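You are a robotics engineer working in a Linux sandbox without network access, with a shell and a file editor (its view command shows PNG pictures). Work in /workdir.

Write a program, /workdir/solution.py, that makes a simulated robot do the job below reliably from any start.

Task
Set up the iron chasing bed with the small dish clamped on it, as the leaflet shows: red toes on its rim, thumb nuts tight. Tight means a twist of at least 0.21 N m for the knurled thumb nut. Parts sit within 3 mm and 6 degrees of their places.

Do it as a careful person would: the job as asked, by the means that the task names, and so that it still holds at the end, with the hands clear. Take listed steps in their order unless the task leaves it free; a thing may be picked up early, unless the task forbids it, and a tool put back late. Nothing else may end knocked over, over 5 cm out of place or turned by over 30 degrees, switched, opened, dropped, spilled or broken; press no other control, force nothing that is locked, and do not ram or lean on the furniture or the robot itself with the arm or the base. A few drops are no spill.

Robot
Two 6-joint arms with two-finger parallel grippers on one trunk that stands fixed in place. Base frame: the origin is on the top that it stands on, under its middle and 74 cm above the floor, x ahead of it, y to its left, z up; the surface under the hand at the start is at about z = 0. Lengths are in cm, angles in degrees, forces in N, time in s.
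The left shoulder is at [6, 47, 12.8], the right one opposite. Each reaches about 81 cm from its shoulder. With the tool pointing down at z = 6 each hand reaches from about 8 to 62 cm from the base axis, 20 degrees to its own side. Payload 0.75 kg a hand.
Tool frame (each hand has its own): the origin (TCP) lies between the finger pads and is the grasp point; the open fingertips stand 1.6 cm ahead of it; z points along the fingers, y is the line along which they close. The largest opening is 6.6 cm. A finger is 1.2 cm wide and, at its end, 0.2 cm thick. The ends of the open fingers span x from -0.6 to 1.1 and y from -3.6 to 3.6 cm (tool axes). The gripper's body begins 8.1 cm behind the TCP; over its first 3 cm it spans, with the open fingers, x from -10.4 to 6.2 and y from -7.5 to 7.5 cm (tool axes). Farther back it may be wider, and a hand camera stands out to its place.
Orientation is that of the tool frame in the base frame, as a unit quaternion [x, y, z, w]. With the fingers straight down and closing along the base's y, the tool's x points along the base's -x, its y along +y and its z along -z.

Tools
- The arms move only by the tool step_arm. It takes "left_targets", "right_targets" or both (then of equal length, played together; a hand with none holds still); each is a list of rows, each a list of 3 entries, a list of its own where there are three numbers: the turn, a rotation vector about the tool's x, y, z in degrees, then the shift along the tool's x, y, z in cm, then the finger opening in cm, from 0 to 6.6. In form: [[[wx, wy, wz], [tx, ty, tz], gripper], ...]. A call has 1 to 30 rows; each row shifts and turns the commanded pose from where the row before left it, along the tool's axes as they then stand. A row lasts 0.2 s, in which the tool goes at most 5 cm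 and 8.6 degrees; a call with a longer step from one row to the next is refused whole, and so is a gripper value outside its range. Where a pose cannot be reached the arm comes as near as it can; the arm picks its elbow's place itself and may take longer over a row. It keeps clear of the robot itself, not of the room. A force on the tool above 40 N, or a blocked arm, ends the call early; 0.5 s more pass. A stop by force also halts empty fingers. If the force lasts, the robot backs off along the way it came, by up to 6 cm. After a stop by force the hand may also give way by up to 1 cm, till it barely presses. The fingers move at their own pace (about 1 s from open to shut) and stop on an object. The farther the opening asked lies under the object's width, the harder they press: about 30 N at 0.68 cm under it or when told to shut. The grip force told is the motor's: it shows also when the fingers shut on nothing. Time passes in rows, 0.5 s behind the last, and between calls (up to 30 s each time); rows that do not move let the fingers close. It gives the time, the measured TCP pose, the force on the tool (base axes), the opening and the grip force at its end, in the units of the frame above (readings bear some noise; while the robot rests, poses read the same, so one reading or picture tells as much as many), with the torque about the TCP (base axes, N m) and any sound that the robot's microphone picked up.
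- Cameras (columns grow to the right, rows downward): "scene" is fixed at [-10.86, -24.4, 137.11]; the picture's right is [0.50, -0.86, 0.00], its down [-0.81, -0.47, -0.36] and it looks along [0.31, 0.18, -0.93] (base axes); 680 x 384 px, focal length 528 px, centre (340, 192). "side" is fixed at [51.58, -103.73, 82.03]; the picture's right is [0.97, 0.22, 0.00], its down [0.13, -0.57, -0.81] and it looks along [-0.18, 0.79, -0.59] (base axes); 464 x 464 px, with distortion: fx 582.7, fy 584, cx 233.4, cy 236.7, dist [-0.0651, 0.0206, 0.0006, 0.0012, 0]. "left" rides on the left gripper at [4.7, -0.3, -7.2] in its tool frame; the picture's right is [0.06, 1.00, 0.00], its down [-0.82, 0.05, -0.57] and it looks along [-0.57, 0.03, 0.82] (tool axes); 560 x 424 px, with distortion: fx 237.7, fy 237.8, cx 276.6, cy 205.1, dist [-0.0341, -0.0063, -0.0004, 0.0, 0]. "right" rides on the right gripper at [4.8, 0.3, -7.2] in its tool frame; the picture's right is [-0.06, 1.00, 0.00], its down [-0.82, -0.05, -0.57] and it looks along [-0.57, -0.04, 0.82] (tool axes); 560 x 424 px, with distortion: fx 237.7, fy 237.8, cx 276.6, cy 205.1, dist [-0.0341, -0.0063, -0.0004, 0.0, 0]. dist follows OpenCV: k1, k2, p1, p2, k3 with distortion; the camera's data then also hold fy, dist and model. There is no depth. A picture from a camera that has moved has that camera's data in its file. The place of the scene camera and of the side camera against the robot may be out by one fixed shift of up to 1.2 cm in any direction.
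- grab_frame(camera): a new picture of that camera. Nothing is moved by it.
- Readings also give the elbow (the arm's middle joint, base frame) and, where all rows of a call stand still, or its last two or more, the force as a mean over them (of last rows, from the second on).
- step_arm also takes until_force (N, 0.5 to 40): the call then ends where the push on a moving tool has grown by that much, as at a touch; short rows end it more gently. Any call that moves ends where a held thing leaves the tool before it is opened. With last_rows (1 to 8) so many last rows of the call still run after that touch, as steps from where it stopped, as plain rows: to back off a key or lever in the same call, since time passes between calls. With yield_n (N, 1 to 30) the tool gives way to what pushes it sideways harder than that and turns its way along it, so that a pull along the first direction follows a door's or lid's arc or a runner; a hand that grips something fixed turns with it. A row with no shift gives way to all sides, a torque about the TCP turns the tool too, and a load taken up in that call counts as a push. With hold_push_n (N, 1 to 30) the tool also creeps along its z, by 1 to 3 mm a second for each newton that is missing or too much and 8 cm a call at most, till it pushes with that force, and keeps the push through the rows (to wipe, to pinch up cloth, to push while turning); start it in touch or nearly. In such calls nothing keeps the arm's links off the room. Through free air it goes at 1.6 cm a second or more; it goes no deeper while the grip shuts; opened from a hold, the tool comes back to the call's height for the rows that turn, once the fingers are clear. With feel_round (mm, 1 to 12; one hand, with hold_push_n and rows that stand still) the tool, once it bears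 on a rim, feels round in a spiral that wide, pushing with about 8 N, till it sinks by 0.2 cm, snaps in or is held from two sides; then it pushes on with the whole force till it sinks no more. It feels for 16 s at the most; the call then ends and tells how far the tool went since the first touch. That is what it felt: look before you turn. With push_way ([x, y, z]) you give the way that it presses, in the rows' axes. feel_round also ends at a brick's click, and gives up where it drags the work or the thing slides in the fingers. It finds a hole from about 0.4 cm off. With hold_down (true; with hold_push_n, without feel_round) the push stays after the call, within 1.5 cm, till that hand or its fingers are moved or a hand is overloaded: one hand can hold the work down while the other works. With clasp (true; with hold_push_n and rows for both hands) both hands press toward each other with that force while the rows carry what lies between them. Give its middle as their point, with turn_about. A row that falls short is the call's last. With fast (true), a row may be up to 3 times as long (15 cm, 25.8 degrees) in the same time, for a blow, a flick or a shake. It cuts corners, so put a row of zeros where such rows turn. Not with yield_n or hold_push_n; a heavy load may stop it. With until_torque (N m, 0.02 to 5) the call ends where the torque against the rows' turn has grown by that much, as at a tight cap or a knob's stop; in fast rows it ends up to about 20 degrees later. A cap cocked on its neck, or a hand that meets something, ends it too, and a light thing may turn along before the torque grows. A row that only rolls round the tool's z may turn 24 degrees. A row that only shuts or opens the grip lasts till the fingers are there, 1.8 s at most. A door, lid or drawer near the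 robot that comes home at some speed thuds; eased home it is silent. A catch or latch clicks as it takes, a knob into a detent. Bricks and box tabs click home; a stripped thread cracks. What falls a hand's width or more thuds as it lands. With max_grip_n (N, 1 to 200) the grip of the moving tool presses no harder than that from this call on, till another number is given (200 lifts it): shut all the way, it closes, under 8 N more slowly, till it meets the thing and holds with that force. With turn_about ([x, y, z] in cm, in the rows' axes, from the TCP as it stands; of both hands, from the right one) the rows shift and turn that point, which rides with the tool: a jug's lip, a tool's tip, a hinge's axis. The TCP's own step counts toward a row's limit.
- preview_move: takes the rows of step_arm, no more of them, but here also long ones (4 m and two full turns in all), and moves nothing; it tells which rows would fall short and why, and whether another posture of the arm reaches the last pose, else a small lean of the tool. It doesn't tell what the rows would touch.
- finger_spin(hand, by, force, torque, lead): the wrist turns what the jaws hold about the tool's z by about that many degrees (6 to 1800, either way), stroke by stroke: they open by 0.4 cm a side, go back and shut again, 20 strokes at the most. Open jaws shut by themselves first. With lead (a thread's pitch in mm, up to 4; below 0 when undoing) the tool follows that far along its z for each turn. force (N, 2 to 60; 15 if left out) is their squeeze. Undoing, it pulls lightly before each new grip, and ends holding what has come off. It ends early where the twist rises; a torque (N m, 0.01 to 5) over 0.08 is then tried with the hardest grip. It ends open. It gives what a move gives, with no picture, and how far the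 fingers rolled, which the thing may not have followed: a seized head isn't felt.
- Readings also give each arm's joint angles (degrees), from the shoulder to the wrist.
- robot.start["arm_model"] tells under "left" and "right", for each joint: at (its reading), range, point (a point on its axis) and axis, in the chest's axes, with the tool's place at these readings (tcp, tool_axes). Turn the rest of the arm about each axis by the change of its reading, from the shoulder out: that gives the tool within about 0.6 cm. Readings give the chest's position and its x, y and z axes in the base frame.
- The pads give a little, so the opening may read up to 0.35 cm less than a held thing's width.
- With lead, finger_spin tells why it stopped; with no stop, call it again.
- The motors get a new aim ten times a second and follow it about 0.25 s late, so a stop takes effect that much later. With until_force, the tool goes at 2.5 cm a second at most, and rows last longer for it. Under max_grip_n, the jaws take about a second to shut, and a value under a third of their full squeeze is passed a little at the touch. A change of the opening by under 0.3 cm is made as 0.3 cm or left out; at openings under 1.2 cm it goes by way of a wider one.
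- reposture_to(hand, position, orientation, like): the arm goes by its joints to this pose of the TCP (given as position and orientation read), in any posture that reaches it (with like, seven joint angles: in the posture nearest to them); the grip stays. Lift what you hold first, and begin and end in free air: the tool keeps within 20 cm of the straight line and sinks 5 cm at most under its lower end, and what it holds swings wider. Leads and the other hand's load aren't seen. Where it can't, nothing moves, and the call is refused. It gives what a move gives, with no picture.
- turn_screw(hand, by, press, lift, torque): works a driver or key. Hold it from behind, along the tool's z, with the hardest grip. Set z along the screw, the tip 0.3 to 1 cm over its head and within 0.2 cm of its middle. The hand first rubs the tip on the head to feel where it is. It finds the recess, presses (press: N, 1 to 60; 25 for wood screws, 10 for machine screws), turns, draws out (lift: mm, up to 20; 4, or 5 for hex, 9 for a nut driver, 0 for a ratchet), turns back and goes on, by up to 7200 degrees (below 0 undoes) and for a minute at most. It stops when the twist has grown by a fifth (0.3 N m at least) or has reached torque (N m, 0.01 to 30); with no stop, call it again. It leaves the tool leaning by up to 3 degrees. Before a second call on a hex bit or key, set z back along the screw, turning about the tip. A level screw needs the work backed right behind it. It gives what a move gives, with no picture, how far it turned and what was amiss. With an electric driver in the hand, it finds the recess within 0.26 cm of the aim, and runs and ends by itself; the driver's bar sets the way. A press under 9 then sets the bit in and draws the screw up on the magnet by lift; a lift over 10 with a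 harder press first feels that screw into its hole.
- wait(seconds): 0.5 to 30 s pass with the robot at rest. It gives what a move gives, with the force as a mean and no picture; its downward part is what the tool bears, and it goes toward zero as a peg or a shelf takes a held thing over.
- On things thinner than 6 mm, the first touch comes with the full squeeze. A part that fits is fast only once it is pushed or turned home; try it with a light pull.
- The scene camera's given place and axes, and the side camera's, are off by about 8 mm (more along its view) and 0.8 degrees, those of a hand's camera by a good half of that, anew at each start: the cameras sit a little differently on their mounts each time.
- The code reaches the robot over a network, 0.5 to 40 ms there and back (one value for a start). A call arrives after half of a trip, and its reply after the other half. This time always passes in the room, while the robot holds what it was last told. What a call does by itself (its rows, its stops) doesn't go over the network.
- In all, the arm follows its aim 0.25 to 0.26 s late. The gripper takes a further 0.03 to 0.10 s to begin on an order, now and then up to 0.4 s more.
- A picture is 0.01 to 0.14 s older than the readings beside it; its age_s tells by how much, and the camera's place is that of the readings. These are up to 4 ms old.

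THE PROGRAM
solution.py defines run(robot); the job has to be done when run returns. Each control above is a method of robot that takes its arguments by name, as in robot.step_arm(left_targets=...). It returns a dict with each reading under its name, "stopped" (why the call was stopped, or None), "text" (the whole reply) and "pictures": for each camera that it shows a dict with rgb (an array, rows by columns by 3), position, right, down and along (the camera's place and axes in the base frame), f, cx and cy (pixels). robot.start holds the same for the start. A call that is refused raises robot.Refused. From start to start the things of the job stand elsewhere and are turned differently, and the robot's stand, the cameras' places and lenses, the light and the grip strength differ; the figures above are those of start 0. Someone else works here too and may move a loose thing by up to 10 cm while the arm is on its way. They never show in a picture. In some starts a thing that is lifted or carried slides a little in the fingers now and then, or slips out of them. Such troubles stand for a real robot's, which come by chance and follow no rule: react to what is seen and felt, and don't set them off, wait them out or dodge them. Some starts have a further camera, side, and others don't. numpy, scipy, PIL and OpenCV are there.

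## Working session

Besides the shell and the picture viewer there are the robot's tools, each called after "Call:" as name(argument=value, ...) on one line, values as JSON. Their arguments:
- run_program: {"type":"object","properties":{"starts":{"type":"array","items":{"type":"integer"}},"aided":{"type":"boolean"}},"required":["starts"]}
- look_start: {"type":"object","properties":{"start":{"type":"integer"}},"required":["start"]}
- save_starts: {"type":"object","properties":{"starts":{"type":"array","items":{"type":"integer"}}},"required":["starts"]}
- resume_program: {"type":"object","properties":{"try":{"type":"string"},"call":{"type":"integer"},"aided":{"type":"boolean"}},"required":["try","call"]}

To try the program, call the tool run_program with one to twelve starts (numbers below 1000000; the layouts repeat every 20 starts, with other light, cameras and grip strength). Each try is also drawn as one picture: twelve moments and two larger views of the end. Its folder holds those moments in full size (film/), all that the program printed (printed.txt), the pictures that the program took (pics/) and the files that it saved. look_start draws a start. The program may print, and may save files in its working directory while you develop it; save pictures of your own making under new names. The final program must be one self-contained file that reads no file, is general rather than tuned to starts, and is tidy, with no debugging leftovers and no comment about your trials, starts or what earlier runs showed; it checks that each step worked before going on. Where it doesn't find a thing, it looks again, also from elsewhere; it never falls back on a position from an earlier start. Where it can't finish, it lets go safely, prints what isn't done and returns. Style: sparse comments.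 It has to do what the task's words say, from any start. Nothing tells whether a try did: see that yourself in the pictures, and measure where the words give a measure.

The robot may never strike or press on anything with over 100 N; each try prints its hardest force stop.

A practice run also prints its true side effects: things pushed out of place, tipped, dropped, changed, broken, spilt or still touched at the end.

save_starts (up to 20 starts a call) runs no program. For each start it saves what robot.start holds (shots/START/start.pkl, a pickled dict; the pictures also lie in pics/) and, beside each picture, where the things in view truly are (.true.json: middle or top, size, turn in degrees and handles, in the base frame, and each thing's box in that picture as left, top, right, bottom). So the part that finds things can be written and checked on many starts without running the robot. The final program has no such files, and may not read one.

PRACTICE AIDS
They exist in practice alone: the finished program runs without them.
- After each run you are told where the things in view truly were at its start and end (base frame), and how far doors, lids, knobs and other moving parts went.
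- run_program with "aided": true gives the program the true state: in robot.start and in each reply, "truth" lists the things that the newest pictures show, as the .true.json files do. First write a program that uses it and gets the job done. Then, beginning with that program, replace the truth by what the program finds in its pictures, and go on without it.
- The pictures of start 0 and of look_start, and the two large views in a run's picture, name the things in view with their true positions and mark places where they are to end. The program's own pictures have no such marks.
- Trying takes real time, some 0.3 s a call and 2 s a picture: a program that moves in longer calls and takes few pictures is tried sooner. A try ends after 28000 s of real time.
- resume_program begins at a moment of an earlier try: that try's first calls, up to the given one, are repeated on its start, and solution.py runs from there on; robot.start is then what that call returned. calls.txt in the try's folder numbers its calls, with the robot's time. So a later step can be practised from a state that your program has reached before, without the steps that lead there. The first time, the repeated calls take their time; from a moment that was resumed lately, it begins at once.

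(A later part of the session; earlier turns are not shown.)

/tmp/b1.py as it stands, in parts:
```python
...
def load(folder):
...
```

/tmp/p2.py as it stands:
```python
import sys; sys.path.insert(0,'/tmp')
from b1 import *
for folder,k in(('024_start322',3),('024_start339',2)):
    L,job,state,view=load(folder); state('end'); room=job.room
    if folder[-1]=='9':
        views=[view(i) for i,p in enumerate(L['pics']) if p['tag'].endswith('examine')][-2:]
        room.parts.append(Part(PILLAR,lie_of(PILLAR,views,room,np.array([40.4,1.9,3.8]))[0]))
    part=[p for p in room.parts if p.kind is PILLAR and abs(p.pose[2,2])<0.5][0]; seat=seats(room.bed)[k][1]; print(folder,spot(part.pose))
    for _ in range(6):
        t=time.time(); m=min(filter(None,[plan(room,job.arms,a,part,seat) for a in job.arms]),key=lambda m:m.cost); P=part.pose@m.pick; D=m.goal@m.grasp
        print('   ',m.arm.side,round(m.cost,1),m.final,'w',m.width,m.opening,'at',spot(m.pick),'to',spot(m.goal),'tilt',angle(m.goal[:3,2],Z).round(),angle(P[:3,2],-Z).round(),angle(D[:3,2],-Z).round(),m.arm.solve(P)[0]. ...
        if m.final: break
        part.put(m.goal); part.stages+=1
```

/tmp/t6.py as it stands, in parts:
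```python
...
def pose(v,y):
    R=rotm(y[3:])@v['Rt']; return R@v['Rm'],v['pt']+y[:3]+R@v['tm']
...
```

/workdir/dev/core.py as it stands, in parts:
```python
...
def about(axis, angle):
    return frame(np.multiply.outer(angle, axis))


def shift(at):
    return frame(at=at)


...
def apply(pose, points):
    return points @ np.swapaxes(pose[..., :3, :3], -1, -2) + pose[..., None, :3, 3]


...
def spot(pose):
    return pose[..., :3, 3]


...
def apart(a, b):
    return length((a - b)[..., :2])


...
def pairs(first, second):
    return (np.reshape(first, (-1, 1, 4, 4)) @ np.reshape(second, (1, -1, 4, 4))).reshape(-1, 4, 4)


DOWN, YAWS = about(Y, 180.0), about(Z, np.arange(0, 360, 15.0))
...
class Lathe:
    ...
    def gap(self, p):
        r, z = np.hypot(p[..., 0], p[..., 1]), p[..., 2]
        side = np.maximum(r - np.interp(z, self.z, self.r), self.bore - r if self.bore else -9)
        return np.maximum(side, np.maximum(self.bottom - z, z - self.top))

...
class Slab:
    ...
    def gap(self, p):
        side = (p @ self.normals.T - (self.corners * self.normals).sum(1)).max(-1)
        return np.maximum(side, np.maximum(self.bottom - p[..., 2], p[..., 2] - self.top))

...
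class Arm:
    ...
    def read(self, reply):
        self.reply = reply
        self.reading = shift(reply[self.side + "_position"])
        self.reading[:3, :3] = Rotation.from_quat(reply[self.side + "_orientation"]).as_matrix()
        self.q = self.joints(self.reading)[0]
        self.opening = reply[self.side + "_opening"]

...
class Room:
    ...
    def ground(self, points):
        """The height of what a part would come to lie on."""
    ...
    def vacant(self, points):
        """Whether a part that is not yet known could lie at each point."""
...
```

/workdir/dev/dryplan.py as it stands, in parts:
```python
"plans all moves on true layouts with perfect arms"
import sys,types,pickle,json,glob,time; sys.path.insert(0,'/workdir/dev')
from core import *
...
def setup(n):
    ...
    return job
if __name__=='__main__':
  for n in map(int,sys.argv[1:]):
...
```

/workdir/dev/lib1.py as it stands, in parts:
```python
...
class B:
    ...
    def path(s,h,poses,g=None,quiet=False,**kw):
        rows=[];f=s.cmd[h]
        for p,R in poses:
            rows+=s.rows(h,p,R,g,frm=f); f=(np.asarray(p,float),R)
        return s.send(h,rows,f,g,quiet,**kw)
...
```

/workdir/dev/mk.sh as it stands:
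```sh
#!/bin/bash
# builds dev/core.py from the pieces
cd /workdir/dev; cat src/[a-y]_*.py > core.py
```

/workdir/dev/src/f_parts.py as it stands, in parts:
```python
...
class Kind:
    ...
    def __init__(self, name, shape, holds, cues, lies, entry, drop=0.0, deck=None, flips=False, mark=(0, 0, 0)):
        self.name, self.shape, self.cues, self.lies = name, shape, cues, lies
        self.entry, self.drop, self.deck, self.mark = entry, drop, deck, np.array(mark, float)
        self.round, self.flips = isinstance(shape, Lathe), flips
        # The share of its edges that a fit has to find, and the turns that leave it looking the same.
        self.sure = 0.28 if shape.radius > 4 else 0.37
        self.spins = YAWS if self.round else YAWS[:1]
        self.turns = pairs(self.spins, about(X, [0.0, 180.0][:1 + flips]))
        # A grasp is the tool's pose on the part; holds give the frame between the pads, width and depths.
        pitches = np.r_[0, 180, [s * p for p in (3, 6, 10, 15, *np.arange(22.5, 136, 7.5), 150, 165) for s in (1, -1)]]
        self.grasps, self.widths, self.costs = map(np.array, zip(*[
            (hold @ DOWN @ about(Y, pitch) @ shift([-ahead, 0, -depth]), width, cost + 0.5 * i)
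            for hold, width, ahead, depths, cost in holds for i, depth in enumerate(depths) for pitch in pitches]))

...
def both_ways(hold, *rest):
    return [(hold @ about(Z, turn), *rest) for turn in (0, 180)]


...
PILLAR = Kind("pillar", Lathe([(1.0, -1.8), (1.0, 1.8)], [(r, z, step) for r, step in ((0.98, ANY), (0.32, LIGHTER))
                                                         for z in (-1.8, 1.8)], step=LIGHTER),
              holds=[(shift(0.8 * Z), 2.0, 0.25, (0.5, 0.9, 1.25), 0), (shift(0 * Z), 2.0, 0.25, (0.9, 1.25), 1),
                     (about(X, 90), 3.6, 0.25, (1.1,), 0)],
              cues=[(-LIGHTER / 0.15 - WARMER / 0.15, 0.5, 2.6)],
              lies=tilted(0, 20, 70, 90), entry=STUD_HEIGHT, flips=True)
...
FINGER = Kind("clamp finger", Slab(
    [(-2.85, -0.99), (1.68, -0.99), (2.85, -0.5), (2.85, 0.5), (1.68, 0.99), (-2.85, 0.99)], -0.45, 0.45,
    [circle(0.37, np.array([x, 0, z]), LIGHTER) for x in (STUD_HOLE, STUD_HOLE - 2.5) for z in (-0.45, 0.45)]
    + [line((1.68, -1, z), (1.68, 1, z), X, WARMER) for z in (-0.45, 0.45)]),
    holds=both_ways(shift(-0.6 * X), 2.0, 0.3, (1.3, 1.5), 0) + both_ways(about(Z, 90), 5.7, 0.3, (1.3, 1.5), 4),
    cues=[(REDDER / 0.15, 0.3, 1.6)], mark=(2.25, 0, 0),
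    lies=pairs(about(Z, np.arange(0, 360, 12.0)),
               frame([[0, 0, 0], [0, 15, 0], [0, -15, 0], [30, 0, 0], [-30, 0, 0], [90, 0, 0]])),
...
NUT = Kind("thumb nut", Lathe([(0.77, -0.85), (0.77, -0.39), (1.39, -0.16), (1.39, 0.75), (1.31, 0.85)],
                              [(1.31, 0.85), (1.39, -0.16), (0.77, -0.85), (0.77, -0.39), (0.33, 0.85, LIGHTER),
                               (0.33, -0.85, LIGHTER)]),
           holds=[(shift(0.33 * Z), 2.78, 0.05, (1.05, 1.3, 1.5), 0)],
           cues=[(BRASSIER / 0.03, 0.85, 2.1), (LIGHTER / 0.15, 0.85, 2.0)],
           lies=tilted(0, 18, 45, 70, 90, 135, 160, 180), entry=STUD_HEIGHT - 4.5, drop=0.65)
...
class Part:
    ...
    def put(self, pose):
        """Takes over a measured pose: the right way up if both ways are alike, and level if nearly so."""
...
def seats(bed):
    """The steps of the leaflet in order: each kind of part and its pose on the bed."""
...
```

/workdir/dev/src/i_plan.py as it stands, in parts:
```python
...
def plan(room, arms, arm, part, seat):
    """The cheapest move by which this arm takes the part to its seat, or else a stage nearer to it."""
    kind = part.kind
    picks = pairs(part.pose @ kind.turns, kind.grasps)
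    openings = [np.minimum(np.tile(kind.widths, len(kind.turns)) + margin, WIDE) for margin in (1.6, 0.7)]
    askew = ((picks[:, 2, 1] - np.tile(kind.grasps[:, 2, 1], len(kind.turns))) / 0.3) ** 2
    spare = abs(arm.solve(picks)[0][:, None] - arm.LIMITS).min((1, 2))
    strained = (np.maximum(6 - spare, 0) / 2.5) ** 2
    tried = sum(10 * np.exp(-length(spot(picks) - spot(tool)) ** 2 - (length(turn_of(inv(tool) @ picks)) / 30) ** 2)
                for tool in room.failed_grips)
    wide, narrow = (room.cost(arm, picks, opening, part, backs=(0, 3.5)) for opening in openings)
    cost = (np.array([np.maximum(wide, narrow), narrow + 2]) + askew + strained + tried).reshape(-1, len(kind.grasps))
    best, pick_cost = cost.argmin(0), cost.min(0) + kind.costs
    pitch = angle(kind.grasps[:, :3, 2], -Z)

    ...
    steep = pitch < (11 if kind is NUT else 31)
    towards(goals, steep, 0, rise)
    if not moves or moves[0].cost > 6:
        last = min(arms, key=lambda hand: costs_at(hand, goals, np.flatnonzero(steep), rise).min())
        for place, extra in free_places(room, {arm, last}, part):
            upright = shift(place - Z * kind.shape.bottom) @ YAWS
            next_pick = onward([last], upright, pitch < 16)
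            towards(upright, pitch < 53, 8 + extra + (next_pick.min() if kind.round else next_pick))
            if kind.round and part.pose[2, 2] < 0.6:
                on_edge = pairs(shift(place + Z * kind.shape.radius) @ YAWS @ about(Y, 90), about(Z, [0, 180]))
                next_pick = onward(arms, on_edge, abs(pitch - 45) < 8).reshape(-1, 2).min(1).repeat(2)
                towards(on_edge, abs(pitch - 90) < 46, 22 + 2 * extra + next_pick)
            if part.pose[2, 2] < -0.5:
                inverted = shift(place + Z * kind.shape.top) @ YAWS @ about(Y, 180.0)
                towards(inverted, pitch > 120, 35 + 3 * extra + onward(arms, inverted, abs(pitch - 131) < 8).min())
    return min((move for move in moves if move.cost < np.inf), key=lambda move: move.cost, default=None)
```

View /tmp/m.png

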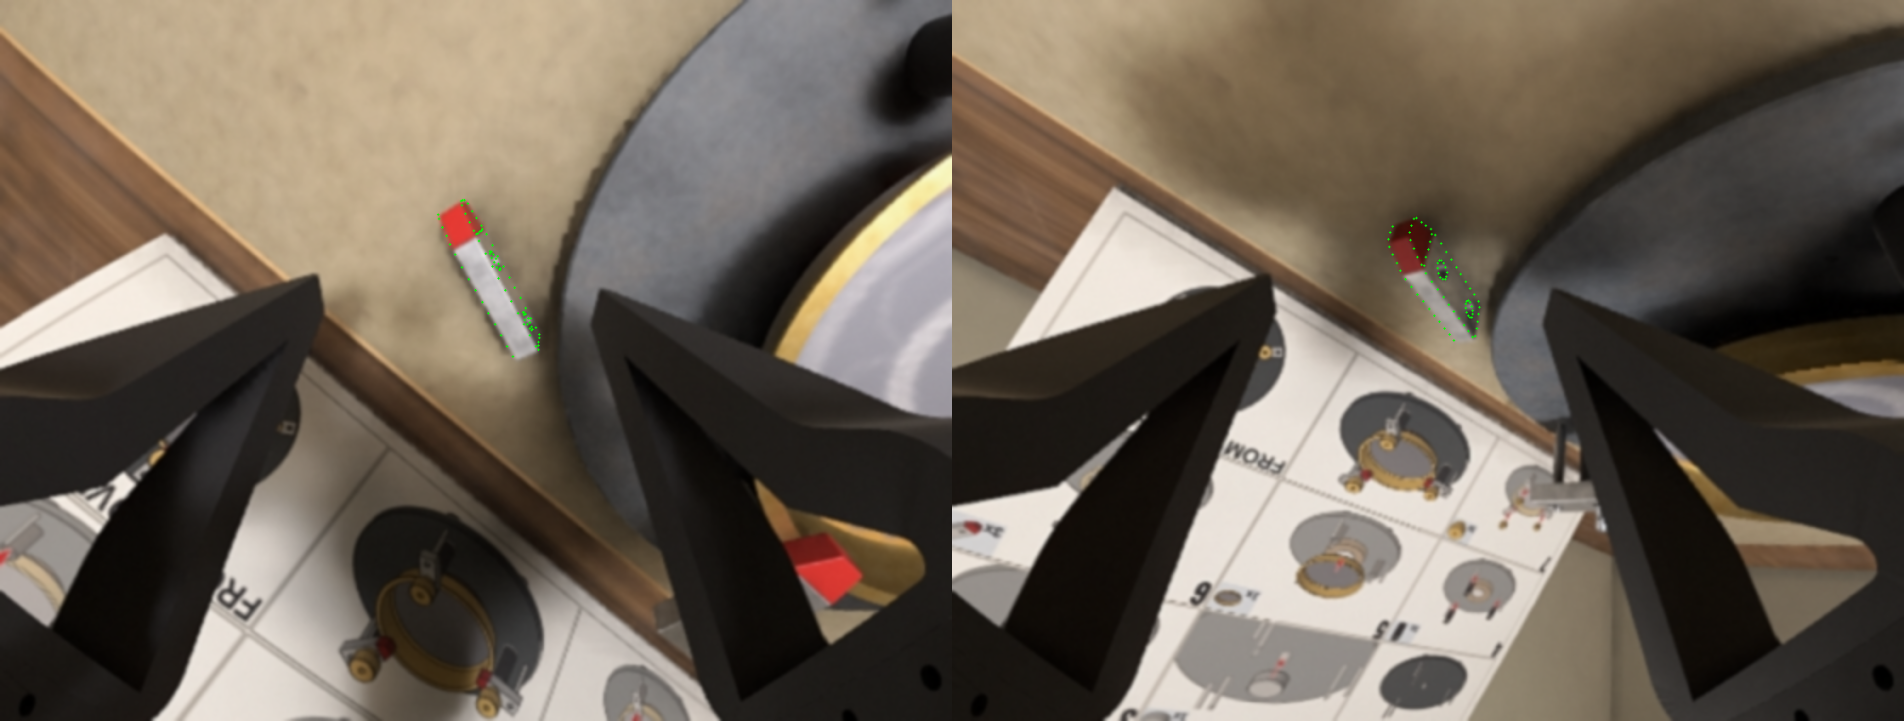

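```bash
cd /workdir; grep -h "lie_of clamp finger" runs/026*/log.txt | grep -E "/(8|9)[0-9]$" | wc -l; grep -l -E "lie_of clamp finger.*/(8|9)[0-9]$" runs/0*/log.txt; python3 - <<'E'
def sub(p,a,b):
    p='/workdir/dev/src/'+p; s=open(p).read(); assert s.count(a)==1,(p,a,s.count(a)); open(p,'w').write(s.replace(a,b))
sub('f_parts.py','''        self.turns = pairs(self.spins, about(X, [0.0, 180.0][:1 + flips]))
''','''        self.turns = pairs(self.spins, about(X, [0.0, 180.0][:1 + flips]))
        on_edge = about(Y, 90) @ about(Z, [0, 180]) if self.round else about(X, [90, -90])
        self.on_edge = shift(-Z * apply(on_edge[0], shape.hull)[:, 2].min()) @ on_edge
''')
sub('f_parts.py','''both_ways(about(Z, 90), 5.7, 0.3, (1.3, 1.5), 4),
''','''both_ways(about(Z, 90), 5.7, 0.3, (1.3, 1.5), 4)
    + [hold for x in (-1.5, 0.8) for hold in both_ways(shift(x * X) @ about(X, 90), 0.9, 0.3, (1.3,), 0)],
''')
sub('i_plan.py','''            if kind.round and part.pose[2, 2] < 0.6:
                on_edge = pairs(shift(place + Z * kind.shape.radius) @ YAWS @ about(Y, 90), about(Z, [0, 180]))
''','''            if part.pose[2, 2] < 0.6:
                on_edge = pairs(shift(place) @ YAWS, kind.on_edge)
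''')
E
dev/mk.sh; cat > /tmp/mc.py <<'E'
import sys; sys.path.insert(0,'/workdir/dev')
from dryplan import *
def chain(job,part,seat):
    out=''
    for _ in range(7):
        m=min(filter(None,[plan(job.room,job.arms,a,part,seat) for a in job.arms]),key=lambda m:m.cost,default=None)
        if not m: return out+' NO PLAN'
        out+=f' | {m.arm.side[0]} {m.cost:.0f} w{m.width}'
        if m.final: return out
        part.put(m.goal); part.stages+=1
    return out+' LOOP'
def sample(seed):
    rng=np.random.default_rng(seed); n=int(rng.integers(20)); job=setup(n); room=job.room
    k=int(rng.choice([0,1,2,3,4,6,7,8,6,7,8,9,10,11,9,10,11])); S=seats(room.bed)
    for i,(kind,seat) in enumerate(S[:k+1]):
        loose=[p for p in room.parts if p.kind is kind and not p.placed]
        if not loose: return
        part=min(loose,key=lambda p:apart(spot(p.pose),spot(seat)))
        if i<k: part.placed=True; part.pose=seat
    lie={PILLAR:[0,90,90,90],FINGER:[0,0,90],NUT:[0,180,180,70]}.get(kind,[0]); t=float(rng.choice(lie)); src=spot(part.pose)
    for _ in range(300):
        at=(src+rng.uniform(0.1,1.05)*(spot(seat)-src)+rng.normal(size=3)*5)*[1,1,0]
        P=shift(at)@about(Z,rng.uniform(0,360))@about(X if kind is FINGER else Y,t); h=apply(P,kind.shape.hull); g=room.ground(h)
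        P=shift(Z*(g-h[:,2]).max())@P; h=apply(P,kind.shape.hull); h=np.vstack([h,(h+spot(P))/2,spot(P)])
        if np.ptp(g)==0 and room.gap(h[None]+0.03*Z,0.0,part)[0]>-0.01 and room.vacant(spot(P)[None])[0]: break
    else: return
    part.put(P); return n,k,job,part,seat,t
if __name__=='__main__':
  for seed in range(int(sys.argv[1]),int(sys.argv[2])):
    s=sample(seed)
    if s:
        n,k,job,part,seat,t=s; p=spot(part.pose)
        print(seed,'L',n,'k',k,part.kind.name,t,p,'r',round(apart(p,spot(job.room.bed)),1),chain(job,part,seat),flush=True)
E
cat > /tmp/p3.py <<'E'
import sys; sys.path.insert(0,'/tmp')
from b1 import *
from mc import chain
L,job,state,view=load('026_start351'); state('end'); part=Part(FINGER,pickle.load(open('/tmp/pose351.pkl','rb'))); job.room.parts.append(part)
print(chain(job,part,seats(job.room.bed)[8][1]))
E
export OMP_NUM_THREADS=1; python3 /tmp/p3.py; (timeout 540 python3 /tmp/mc.py 0 400 > /tmp/o1.txt & timeout 540 python3 /tmp/mc.py 400 800 > /tmp/o2.txt; wait); cat /tmp/o1.txt /tmp/o2.txt | wc -l; grep -h -E "NO PLAN|LOOP" /tmp/o1.txt /tmp/o2.txt
```

```text
15
runs/026_start346/log.txt
runs/026_start351/log.txt
 | l 33 w5.7 | l 29 w5.7 | l 1 w2.0
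233
```

```bash
cd /workdir; cat /tmp/o1.txt /tmp/o2.txt | awk -F'|' '{split($1,a," "); print a[6], NF-1}' | sort | uniq -c; cat /tmp/o1.txt /tmp/o2.txt | awk -F'|' 'NF>4' | cut -c1-170; python3 - <<'E'
def sub(p,a,b):
    p='/workdir/dev/src/'+p; s=open(p).read(); assert s.count(a)==1,(p,a,s.count(a)); open(p,'w').write(s.replace(a,b))
sub('i_plan.py','''    askew = ((picks[:, 2, 1] - np.tile(kind.grasps[:, 2, 1], len(kind.turns))) / 0.3) ** 2
''','''    slant = np.tile(kind.grasps[:, 2, 1], len(kind.turns))
    askew = ((picks[:, 2, 1] - slant * (abs(slant) < 0.5)) / 0.3) ** 2
''')
sub('f_parts.py','(about(X, 90), 3.6, 0.25, (1.1,), 0)]','(about(X, 90), 3.6, 0.25, (1.1,), 8)]')
E
dev/mk.sh; OMP_NUM_THREADS=1 python3 /tmp/p3.py;  OMP_NUM_THREADS=1 python3 /tmp/p2.py; grep -v "refit sh\|slide miss" runs/026_start346/log.txt | grep -A22 "INJECTED DROP of clamp" | cut -c1-190
```

```text
     54 clamp 1
     24 clamp 2
      7 clamp 3
      7 pillar 1
     26 pillar 2
      1 pillar 3
      9 ring 1
     17 stake 1
     22 thumb 1
     19 thumb 2
     41 thumb 3
      6 thumb 4
412 L 17 k 9 thumb nut 180.0 [17.1  0.8  0.9] r 21.9  | l 43 w2.78 | l 38 w2.78 | l 18 w2.78 | l 0 w2.78
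449 L 17 k 10 thumb nut 180.0 [27.1 -0.9  1.9] r 14.1  | l 38 w2.78 | l 35 w2.78 | l 19 w2.78 | l 0 w2.78
461 L 19 k 9 thumb nut 180.0 [10.9 -5.9  0.9] r 21.8  | l 46 w2.78 | l 38 w2.78 | l 18 w2.78 | l 0 w2.78
463 L 14 k 10 thumb nut 180.0 [11.5 -2.8  0.9] r 20.8  | l 45 w2.78 | l 38 w2.78 | l 18 w2.78 | l 0 w2.78
481 L 11 k 9 thumb nut 180.0 [32.3 12.   5.4] r 4.4  | l 44 w2.78 | l 38 w2.78 | l 19 w2.78 | l 0 w2.78
505 L 16 k 9 thumb nut 180.0 [14.1  3.9  0.9] r 22.2  | l 43 w2.78 | l 39 w2.78 | r 19 w2.78 | l 0 w2.78
 | r 28 w0.9 | r 27 w5.7 | l 1 w2.0
024_start322 [13.56 -4.48  0.89]
    left 25.7 False w 2.0 3.6 at [-1.14  0.    1.36] to [13.5 13.5  1.8] tilt 0.0 37.0 53.0 [-67.  55.  60. -36.  78. 108.] 6.1
    left 0.0 True w 2.0 3.6 at [ 0.06 -0.24  1.3 ] to [27.65  9.66  4.6 ] tilt 0.0 0.0 0.0 [-77.  22. 107.   2.  56.  -6.] 1.6
024_start339 [40.36  1.9   3.91]
    right 22.7 False w 2.0 3.6 at [-0.96  0.   -1.64] to [12.   6.   1.8] tilt 0.0 53.0 38.0 [  43.   47.   77.   70.   39. -100.] 4.4
    left 0.2 True w 2.0 3.6 at [-0.06 -0.22  1.31] to [39.07  2.1   4.6 ] tilt 0.0 3.0 3.0 [-82.  30.  92.   1.  54.  19.] 1.7
INJECTED DROP of clamp finger at [34.8 -3.3 11.1]
  498 check_bed [35.93 10.58  2.8 ] [ 0.    0.   -0.81]
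  518 take_stock missing [] cpu 81
  524 lie_of clamp finger [34.54 -3.08  2.04] sh 0.60 T[0.07 0.04 0.04] tilt 90/90
  524 choose clamp finger right cost 26.0 final False open 6.6 tilt 53->38 from [34.54 -3.08  2.04] to [ 34.5  -10.5    1.45] q [ 41.  62.  46.  22. 102.  41.]
  536 pick held 5.62 F 23.4
  539 in_hand sh 0.77 d [-0.02  0.01  0.05] [-0.1  3.5  0.2] op 5.62 T[ 0.13  0.04 -0.08] tilt 4/2
  551 lie_of clamp finger [ 34.62 -10.5    1.47] sh 0.76 T[ 0.22  0.13 -0.03] tilt 1/0
  551 choose clamp finger right cost 1.5 final True open 3.6 tilt 0->0 from [ 34.62 -10.5    1.47] to [31.35  2.9   6.85] q [63. 57. 36. -2. 89.  6.]
  560 pick held 1.92 F 23.7
  563 in_hand sh 0.73 d [ 0.03 -0.   -0.01] [ 0.1  0.1 -0.1] op 1.92 T[ 0.09  0.03 -0.09] tilt 1/1
  568 settle miss [-0.02 -0.02 -0.09]
  571 in_hand sh 0.70 d [ 0.01 -0.    0.01] [0.1 0.3 0.1] op 1.92 T[ 0.07 -0.01 -0.06] tilt 0/0
  574 misplacement 1 off [ 0.02  0.14 -0.04] turn 0.5 sh 0.78 seat-T[ 0.09 -0.07 -0.05] tilt 0/0
== 9 call 574 cpu 88
  582 lie_of thumb nut [19.65  4.81  1.  ] sh 0.63 T[ 0.   -0.02  0.  ] tilt 10/12
  582 choose thumb nut left cost 0.3 final True open 4.4 tilt 4->6 from [19.65  4.81  1.  ] to [44.33 10.46  8.8 ] q [-43.  56.  34.  -5.  95.  -1.]
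  592 pick held 2.69 F 24.3
  595 in_hand sh 0.62 d [-0.07 -0.    0.07] [-0.1 -2.1 -0. ] op 2.69 T[0.01 0.04 0.07] tilt 2/1
  599 settle miss [-0.03 -0.01  0.09]
  601 in_hand sh 0.68 d [-0.07  0.    0.07] [ 0.1 -0.5  0. ] op 2.66 T[0.07 0.08 0.03] tilt 1/0
  604 misplacement 1 off [-0.01 -0.08  0.11] turn 1.8 sh 0.56 seat-T[-0.    0.15 -0.  ] tilt 0/0
  610 reach_nut left span 140
```

```bash
cd /workdir; for s in 341 347 348 349; do echo "=== $s"; grep -v "refit sh" runs/026_start$s/log.txt | grep -B7 -A6 -E "^(the clamp finger does not|the pillar is no longer|the pillar has slid|no thumb nut|the clamp finger is no)" | cut -c1-175; done; grep -h "^== end" runs/026*/log.txt
```

```text
=== 341
  566 slide miss [-0.29  0.13  0.1 ] z 9.73
  567 slide miss [-0.24  0.12  1.54] z 9.47
  568 slide miss [-0.03  0.03  0.37] z 10.34
  569 in_hand sh 0.65 d [-0.03 -0.    0.08] [-0.  -0.5  0.1] op 1.89 T[-0.1  -0.01  0.11] tilt 1/2
  570 slide miss [ 0.15 -0.07  0.14] z 9.98
  571 slide miss [ 0.18 -0.06  0.68] z 9.32
  572 slide miss [0.01 0.   0.09] z 9.91
the clamp finger does not go onto its seat
  577 settle miss [0.07 0.15 0.1 ]
  589 check_bed [31.41  2.14  2.8 ] [0.   0.   0.02]
  597 lie_of clamp finger [ 31.34 -23.37   1.49] sh 0.76 T[-0.08 -0.01 -0.01] tilt 1/0
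  597 choose clamp finger right cost 5.5 final True open 3.6 tilt 23->23 from [ 31.34 -23.37   1.49] to [26.93  9.89  6.85] q [ 64.  60.  32.  20.  77. -56.]
  608 pick held 1.89 F 32.5
  611 in_hand sh 0.70 d [ 0.1   0.01 -0.17] [0.1 0.7 0.4] op 1.89 T[-0.07 -0.02  0.08] tilt 1/1
=== 347
  185 slide miss [ 0.11 -0.09 -0.18] z 6.97
  193 settle miss [-0.09 -0.09  0.2 ]
  194 slide miss [0.05 0.11 0.18] z 6.01
  195 in_hand sh 0.48 d [0.   0.01 0.03] [-0.  -0.1  0. ] op 2.06 T[-0.    0.07 -0.16] tilt 1/1
  198 misplacement 1 off [-0.01  0.01 -0.12] turn 1.3 sh 0.60 seat-T[ 0.   0.1 -0. ] tilt 0/0
== 2 call 198 cpu 28
  206 lie_of pillar [18.76 25.05  1.96] sh 0.20 T[4.72 0.57 0.16] tilt 97/0
the pillar is no longer where it was
  216 take_stock missing [] cpu 32
  222 lie_of pillar [20.57 16.52  2.85] sh 0.61 T[ 0.03 -0.08  0.05] tilt 1/0
  222 choose pillar left cost 0.2 final True open 3.6 tilt 6->6 from [20.57 16.52  2.85] to [40.06  2.25  4.6 ] q [-52.  55.  44.   2.  79. -20.]
  230 pick held 1.79 F 32.2
  233 in_hand sh 0.56 d [ 0.07 -0.01 -0.28] [-0.6 -0.8 -0. ] op 1.79 T[-0.05 -0.01  0.21] tilt 1/1
  234 slide miss [-0.18 -0.03 -0.01] z 11.70
--
  242 in_hand sh 0.37 d [-0.08 -0.    0.23] [-0.  0. -0.] op 1.79 T[ 0.05 -0.07 -0.  ] tilt 0/1
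  245 misplacement 1 off [ 0.11 -0.07 -0.18] turn 0.6 sh 0.40 seat-T[-0.1  0.   0. ] tilt 0/0
== 3 call 245 cpu 36
  251 lie_of pillar [14.11 24.46  1.86] sh 0.62 T[ 0.07 -0.02  0.06] tilt 0/0
  251 choose pillar left cost 0.0 final True open 3.6 tilt 0->0 from [14.11 24.46  1.86] to [27.55  9.68  4.6 ] q [-59.  32.  84.  -1.  68.   4.]
  262 pick held 1.79 F 32.3
  265 in_hand sh 0.46 d [ 0.3  -0.01  1.62] [-0.  14.6 -0.1] op 1.78 T[0.1  0.   0.22] tilt 16/17
the pillar has slid too far out of the fingers
  280 check_bed [31.66  2.36  2.8 ] [ 0.    0.   -0.72]
  286 lie_of pillar [13.45 25.4   1.92] sh 0.54 T[0.1  0.01 0.12] tilt 0/0
  286 choose pillar left cost 0.0 final True open 3.6 tilt 0->0 from [13.45 25.4   1.92] to [27.55  9.68  4.6 ] q [-59.  32.  84.  -1.  68.   4.]
  295 pick held 1.86 F 31.9
  298 in_hand sh 0.54 d [-0.09  0.01  0.23] [-0.   0.6  0. ] op 1.86 T[ 0.09 -0.15 -0.19] tilt 1/0
  299 slide miss [-0.05 -0.04 -0.23] z 12.07
=== 348
  819 pick held 2.51 F 32.5
INJECTED DROP of thumb nut at [ 18.2 -16.7   9.2]
  837 take_stock missing [('thumb nut', 1)] cpu 120
  885 lie_of thumb nut [28.21 12.73  7.2 ] sh 0.24 T[-11.31   8.1   -1.  ] tilt 90/0
  891 lie_of thumb nut [35.58  9.77  6.07] sh 0.23 T[-3.94  5.13 -2.13] tilt 95/0
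  899 lie_of thumb nut [30.22 -2.19  5.98] sh 0.19 T[-9.3  -6.82 -2.22] tilt 67/0
  899 take_stock missing [('thumb nut', 2)] cpu 129
no thumb nut was found
  908 check_bed [31.02  4.5   2.8 ] [0.   0.   1.22]
  923 lie_of thumb nut [39.43  4.72  8.36] sh 0.60 T[-0.09  0.08  0.16] tilt 1/0
  929 lie_of thumb nut [27.09 -1.07  8.35] sh 0.26 T[-12.43  -5.71   0.15] tilt 91/0
  929 take_stock missing [('thumb nut', 2)] cpu 138
  973 take_stock missing [] cpu 145
  979 lie_of thumb nut [ 17.77 -16.63   1.97] sh 0.59 T[-0.03  0.02  0.07] tilt 3/0
=== 349
  497 pick held 1.9 F 32.9
  500 in_hand sh 0.68 d [-0.02 -0.   -0.05] [-0.   0.2  0.2] op 1.9 T[-0.27  0.34 -0.08] tilt 0/1
  510 lie_of clamp finger [ 27.77 -20.28   1.51] sh 0.71 T[-0.22  0.06  0.01] tilt 3/0
  510 choose clamp finger right cost 10.3 final False open 3.6 tilt 3->3 from [ 27.77 -20.28   1.51] to [12.    7.5   0.45] q [85. 63. 37.  0. 84. -3.]
  519 pick held 1.9 F 33.2
  522 in_hand sh 0.75 d [-0.04 -0.   -0.02] [ 0.3  1.4 -0.3] op 1.9 T[-0.13  0.35 -0.03] tilt 2/3
  536 lie_of clamp finger [10.81  7.25  0.88] sh 0.13 T[ 5.37 -7.37  0.38] tilt 91/0
the clamp finger is no longer where it was
  546 take_stock missing [('clamp finger', 1)] cpu 92
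  601 lie_of thumb nut [ 14.71 -35.38   1.02] sh 0.76 T[-0.46  0.17  0.12] tilt 4/0
  601 take_stock missing [] cpu 104
  609 lie_of clamp finger [12.19 -7.78  0.55] sh 0.78 T[-0.18  0.15  0.05] tilt 1/0
  609 choose clamp finger left cost 0.4 final True open 3.6 tilt 0->0 from [12.19 -7.78  0.55] to [41.56  8.31  6.85] q [-45.  50.  47.  -3.  87. -36.]
  617 pick held 1.9 F 33.2
== end call 1060 cpu 138
== end call 1077 cpu 116
== end call 1246 cpu 175
== end call 924 cpu 124
== end call 1040 cpu 131
== end call 899 cpu 121
== end call 915 cpu 112
== end call 941 cpu 97
== end call 1219 cpu 163
== end call 1041 cpu 145
== end call 1093 cpu 139
== end call 739 cpu 185
```

```bash
cd /workdir; ls; ls dev dev/src; cat dev/mk.sh dev/build.sh; cat dev/hook2.py; wc -l dev/core.py; awk 'length>120' dev/core.py | wc -l
```

```text
dev
pics
runs
shots
solution.py
start0
dev:
build.sh
core.py
dbg.py
dryplan.py
hook.py
hook2.py
lib0.py
lib1.py
mk.sh
mont.py
old
prev.py
recal.py
run2.py
run3.py
run4.py
run5.py
showlog.py
simdry.py
src
vis0.py

dev/src:
a_geo.py
b_shapes.py
c_view.py
d_arm.py
e_calib.py
f_parts.py
g_room.py
h_find.py
i_plan.py
j_scout.py
k_job.py
#!/bin/bash
# builds dev/core.py from the pieces
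cd /workdir/dev; cat src/[a-y]_*.py > core.py
#!/bin/bash
# dev build: build.sh [folder state]
cd /workdir; dev/mk.sh; cat dev/core.py dev/hook2.py > solution.py
if [ -n "$1" ]; then echo "RESUME=('$1','$2')" >> solution.py; else echo "RESUME=None" >> solution.py; fi
python3 -c "import solution"


# ================================================================ dev hook
import pickle,time,sys,traceback
np.set_printoptions(precision=2,suppress=True,linewidth=190)
NAMES={'stake':STAKE,'ring':RING,'pillar':PILLAR,'dish':DISH,'finger':FINGER,'nut':NUT}
class Spy:
    def __init__(s,r): s.r=r; s.start=r.start; s.Refused=r.Refused; s.n=0; s.pics=[]; s.truth=r.start.get('truth'); s.tag=[]; s.job=None
    def __getattr__(s,name):
        def call(**kw):
            s.n+=1; out=getattr(s.r,name)(**kw)
            if name=='grab_frame':
                c=kw['camera']; a=getattr(s.job,c); s.truth=out.get('truth'); p=dict(out['pictures'][c]); p['rgb']=None
                s.pics.append(dict(n=s.n,tag='/'.join(s.tag),cam=c,pic=p,truth=s.truth,reply={c+'_opening':a.opening},load=(a.load[0].kind.name,a.load[1]) if a.load else None))
            elif name=='preview_move':
                if 'short' in out['text']: print('   #',s.n,out['text'][:140])
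            elif out['stopped']: print('   #',s.n,out['stopped'][:110])
            else:
                extra=[l for l in out['text'].split('\n') if l and not l.startswith(('left_','right_','clock','chest','left joints','right joints','stops so far'))]
                if extra: print('   #',s.n,extra)
            return out
        return call
def state(job):
    r=job.room
    return dict(arms=[{k:v for k,v in a.__dict__.items() if k not in('robot','load','view')} for a in job.arms],bed=r.bed,board=r.board,leaflet=r.leaflet,hw=r.sheet.half_width,
        parts=[(p.kind.name,p.pose,p.placed) for p in r.parts],n=job.robot.n,tb=job.tb,busy=job.busy.side)
def restore(job,st):
    for a,d in zip(job.arms,st['arms']): a.__dict__.update(d)
    r=job.room; r.floor=0; r.bed,r.board,r.leaflet=st['bed'],st['board'],st['leaflet']; r.sheet.half_width=st['hw']; job.tb=st['tb']; job.robot.n=st['n']; job.busy=getattr(job,st['busy']); r.parts=[]
    for n,pose,placed in st['parts']:
        p=Part([k for k in KINDS if k.name==n][0],pose); p.pose=pose; p.placed=placed; r.parts.append(p)
JOB=None; FAKE={}; DROPS=4
def logged(owner,name,show=None):
    glob=isinstance(owner,dict); f=owner[name] if glob else getattr(owner,name)
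    def g(*a,**k):
        JOB.robot.tag.append(name)
        try: out=f(*a,**k)
        finally: JOB.robot.tag.pop()
        if show:
            try: text=show(out,*a,**k)
            except Exception as e: text=repr(e)
            if text: print(f'  {JOB.robot.n} {name}',text)
        return out
    owner.__setitem__(name,g) if glob else setattr(owner,name,g)
def vs_truth(kind,pose):
    s=JOB; T=[t for t in s.robot.truth or [] if NAMES.get(t['name'].split()[-1]) is kind]
    if not T or s.tb is None: return f'tilt {angle(pose[:3,2],Z):.0f}'
    t=min(T,key=lambda t:length(spot(s.world(t))-spot(pose))); return f'T{spot(pose)-spot(s.world(t))} tilt {angle(pose[:3,2],Z):.0f}/{t["tilt"]}'
def brief(o,job,kind,seat):
    part,m=o
    if not m: return 'already seated'
    P=part.pose@m.pick; D=m.goal@m.grasp
    return f'{kind.name} {m.arm.side} cost {m.cost:.1f} final {m.final} open {m.opening:.1f} tilt {angle(P[:3,2],-Z):.0f}->{angle(D[:3,2],-Z):.0f} from {spot(part.pose)} to {spot(m.goal)} q {m.arm.solve(D)[0].round()}'
G=globals()
logged(G,'calibrate',lambda o,arm,*a:f'{arm.side} {o[1]:.2f} {arm.errors[:6]} {spot(o[0])}')
logged(G,'fit_mount',lambda o,*a:f'{o:.2f}')
logged(G,'lie_of',lambda o,kind,views,*a:f'{kind.name} {spot(o[0])} sh {o[1]:.2f} {vs_truth(kind,o[0])}' if 'examine' in JOB.robot.tag else None)
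logged(G,'in_hand',lambda o,view,part,held:f'sh {o[1]:.2f} d {spot(o[0])-spot(held)} {turn_of(o[0]@inv(held)).round(1)} op {view.opening} {vs_truth(part.kind,view.arm.tool()@o[0])}')
logged(G,'refit',lambda o,shape,views,pose,*a:f'sh {o[1]:.2f} d {spot(o[0])-spot(pose)}' if JOB.robot.tag[-1:] in(['pick'],['reach_nut'],['bed_drift']) else None)
logged(Scout,'take_stock',lambda o,job,*a,**k:f'missing {[(k.name,job.missing(k)) for k in KINDS if job.missing(k)]} cpu {time.process_time():.0f}')
logged(Scout,'stand_off',lambda o,job,arm:f'{arm.side} {spot(arm.tool())}')
logged(Scout,'check_bed',lambda o,job:f'{spot(job.room.bed)} {turn_of(job.room.bed)}')
logged(Arm,'reset_aim',lambda o,arm:'ADRIFT' if arm.adrift else None)
logged(Job,'reach_nut',lambda o,*a:f'{o[0].side} span {o[2]}')
for n in('examine','search','survey','get_bearings'): logged(Scout,n)
for n in('aim','bed_drift','descend','check_load','thread_on','set_down','recover','tighten','centre_dish','is_seated'): logged(Job,n)
logged(Job,'choose',brief)
logged(Job,'pick',lambda o,job,m:f'held {m.held} F {m.arm.reply[m.arm.side+"_finger_force"]}')
logged(Job,'misplacement',lambda o,job,views,part,seat:f'{len(views)} off {o[0]} turn {o[1]:.1f} sh {o[2]:.2f} seat-{vs_truth(part.kind,seat)}')
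def twshow(o,job,arm):
    t=' '.join(f'{x*100:.0f}' for x in TW); TW.clear(); return f'{o:.2f} op {arm.opening} q6 {arm.q[5]:.0f} [{t}]'
logged(Job,'twist',twshow)
logged(Arm,'slide',lambda o,arm,pose,*a,**k:f'miss {spot(arm.tool())-spot(pose)} z {arm.tool()[2,3]:.2f}' if JOB.robot.tag[-1:] in(['thread_on'],['descend']) else None)
logged(Arm,'settle',lambda o,arm,pose,*a,**k:f'miss {spot(arm.tool())-spot(pose)}' if o>0.16 or 'thread_on' in JOB.robot.tag else None)
FOL=[]
_follow=Arm.follow
def follow(arm,path,speed=3.5,free=True):
    if JOB.doom and arm.load and speed==2.5:
        JOB.doom=False; path=np.array(path); d=np.cumsum(length(np.diff(spot(arm.tool(np.vstack([arm.q,path]))),axis=0))); u=JOB.rng.uniform(0.1,0.85)
        _follow(arm,path[:max(np.searchsorted(d,u*d[-1]),1)],speed,free); arm.set_grip(arm.opening+0.8)
        raise Trouble(f'INJECTED DROP of {arm.load[0].kind.name} at {spot(arm.tool()).round(1)}')
    q0,b0,a0,d0=arm.q.copy(),arm.band.copy(),arm.joints(arm.aim)[0],arm.doubt.copy(); n0=JOB.robot.n; sent=[]
    send=arm.send; arm.send=lambda aims,**k:(sent.append(arm.joints(np.array(aims))[0]),send(aims,**k))
    try: _follow(arm,path,speed,free)
    finally: del arm.send
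    FOL.append(dict(n=JOB.robot.n,side=arm.side,tag='/'.join(JOB.robot.tag),q0=q0,band=b0,doubt=d0,aim0=a0,goal=np.array(path)[-1],aims=sent[0],q=arm.q.copy(),free=free,load=bool(arm.load),F=arm.reply[arm.side+'_force'],M=arm.reply[arm.side+'_moment']))
Arm.follow=follow
TW=[]
def rollshow(o,arm,by,*a,**k):
    if by>0 and (a or k): TW.append(-np.dot(arm.reply[arm.side+"_moment"],arm.tool()[:3,2]))
    if o: TW.append(9.99); return f'by {by:.0f} stopped at q6 {arm.q[5]:.0f}'
logged(Arm,'roll',rollshow)
class Dev(Job):
    def __init__(s,robot):
        global JOB
        JOB=s; s.tb=None; s.robot=robot; robot.job=s; Job.__init__(s,robot); s.states={}; s.step=0
        s.rng=np.random.default_rng(int(robot.start['pictures']['left']['rgb'].sum())); s.doomed=set(s.rng.choice(12,DROPS,replace=False)); s.doom=False
        b=[t for t in robot.truth or [] if 'chasing bed' in t['name']]
        if b: s.tb=(np.array(b[0]['centre']),b[0]['yaw'])
    def mark(s,name):
        s.states[name]=pickle.loads(pickle.dumps(state(s))); print(f'== {name} call {s.robot.n} cpu {time.process_time():.0f}')
    def world(s,t):
        c,yaw=s.tb; d=(turn_of(s.room.bed)[2]-(yaw+90)+60)%120-60
        return shift(spot(s.room.bed)*[1,1,0])@about(Z,d)@shift(np.array(t['centre'])-c*[1,1,0])@about(Z,t['yaw'])
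    def install(s,kind,seat):
        n=sum(p.placed for p in s.room.parts); s.mark(f'{n}'); s.doom=n in s.doomed
        if FAKE and s.tb is not None and n in FAKE.get(tuple(s.tb[0][:2].round(1)),()):
            step=s.room.bed@frame([0,0,12],[-3,4,0])@inv(s.room.bed); s.room.bed=step@s.room.bed; print('FAKE BED MOVE')
            for p in s.room.parts:
                if p.placed: p.pose=step@p.pose
        return Job.install(s,kind,seat)
def run(robot):
    old=sys.stdout; sys.stdout=open('log.txt','w')
    try: run1(robot)
    finally: sys.stdout.close(); sys.stdout=old
    L=[l.strip()[:150] for l in open('log.txt') if not l.startswith(('  ','=='))]; print(' | '.join(L)[:900])
def run1(robot):
    spy=Spy(robot); steps=None
    if RESUME:
        L=pickle.load(open(f'/workdir/runs/{RESUME[0]}/log.pkl','rb')); spy.start=L['start']
    job=Dev(spy)
    def rest():
        restore(job,L['states'][RESUME[1]]); k=int(RESUME[1]); todo=seats(np.eye(4))[k:k+2]
        for a in job.arms: a.read(robot.start); a.reset_aim(); a.look()
        job.lost_at=spot(job.room.bed@todo[0][1])
        job.room.parts.remove(min((p for p in job.room.parts if p.kind is todo[0][0] and not p.placed),key=lambda p:apart(spot(p.pose),job.lost_at)))
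        job.busy=job.left; job.recover()
        for kind,seat in todo: job.complete(kind,seat)
    for step in(rest if RESUME else job.assemble,job.put_back,job.put_down,job.withdraw):
        try: step()
        except Trouble as e: print('NOT FINISHED',e)
        except Exception: traceback.print_exc(file=sys.stdout)
    job.mark('end'); pickle.dump(dict(fol=FOL,pics=spy.pics,states=job.states,start=dict(spy.start)),open('log.pkl','wb'))
1735 dev/core.py
0
```

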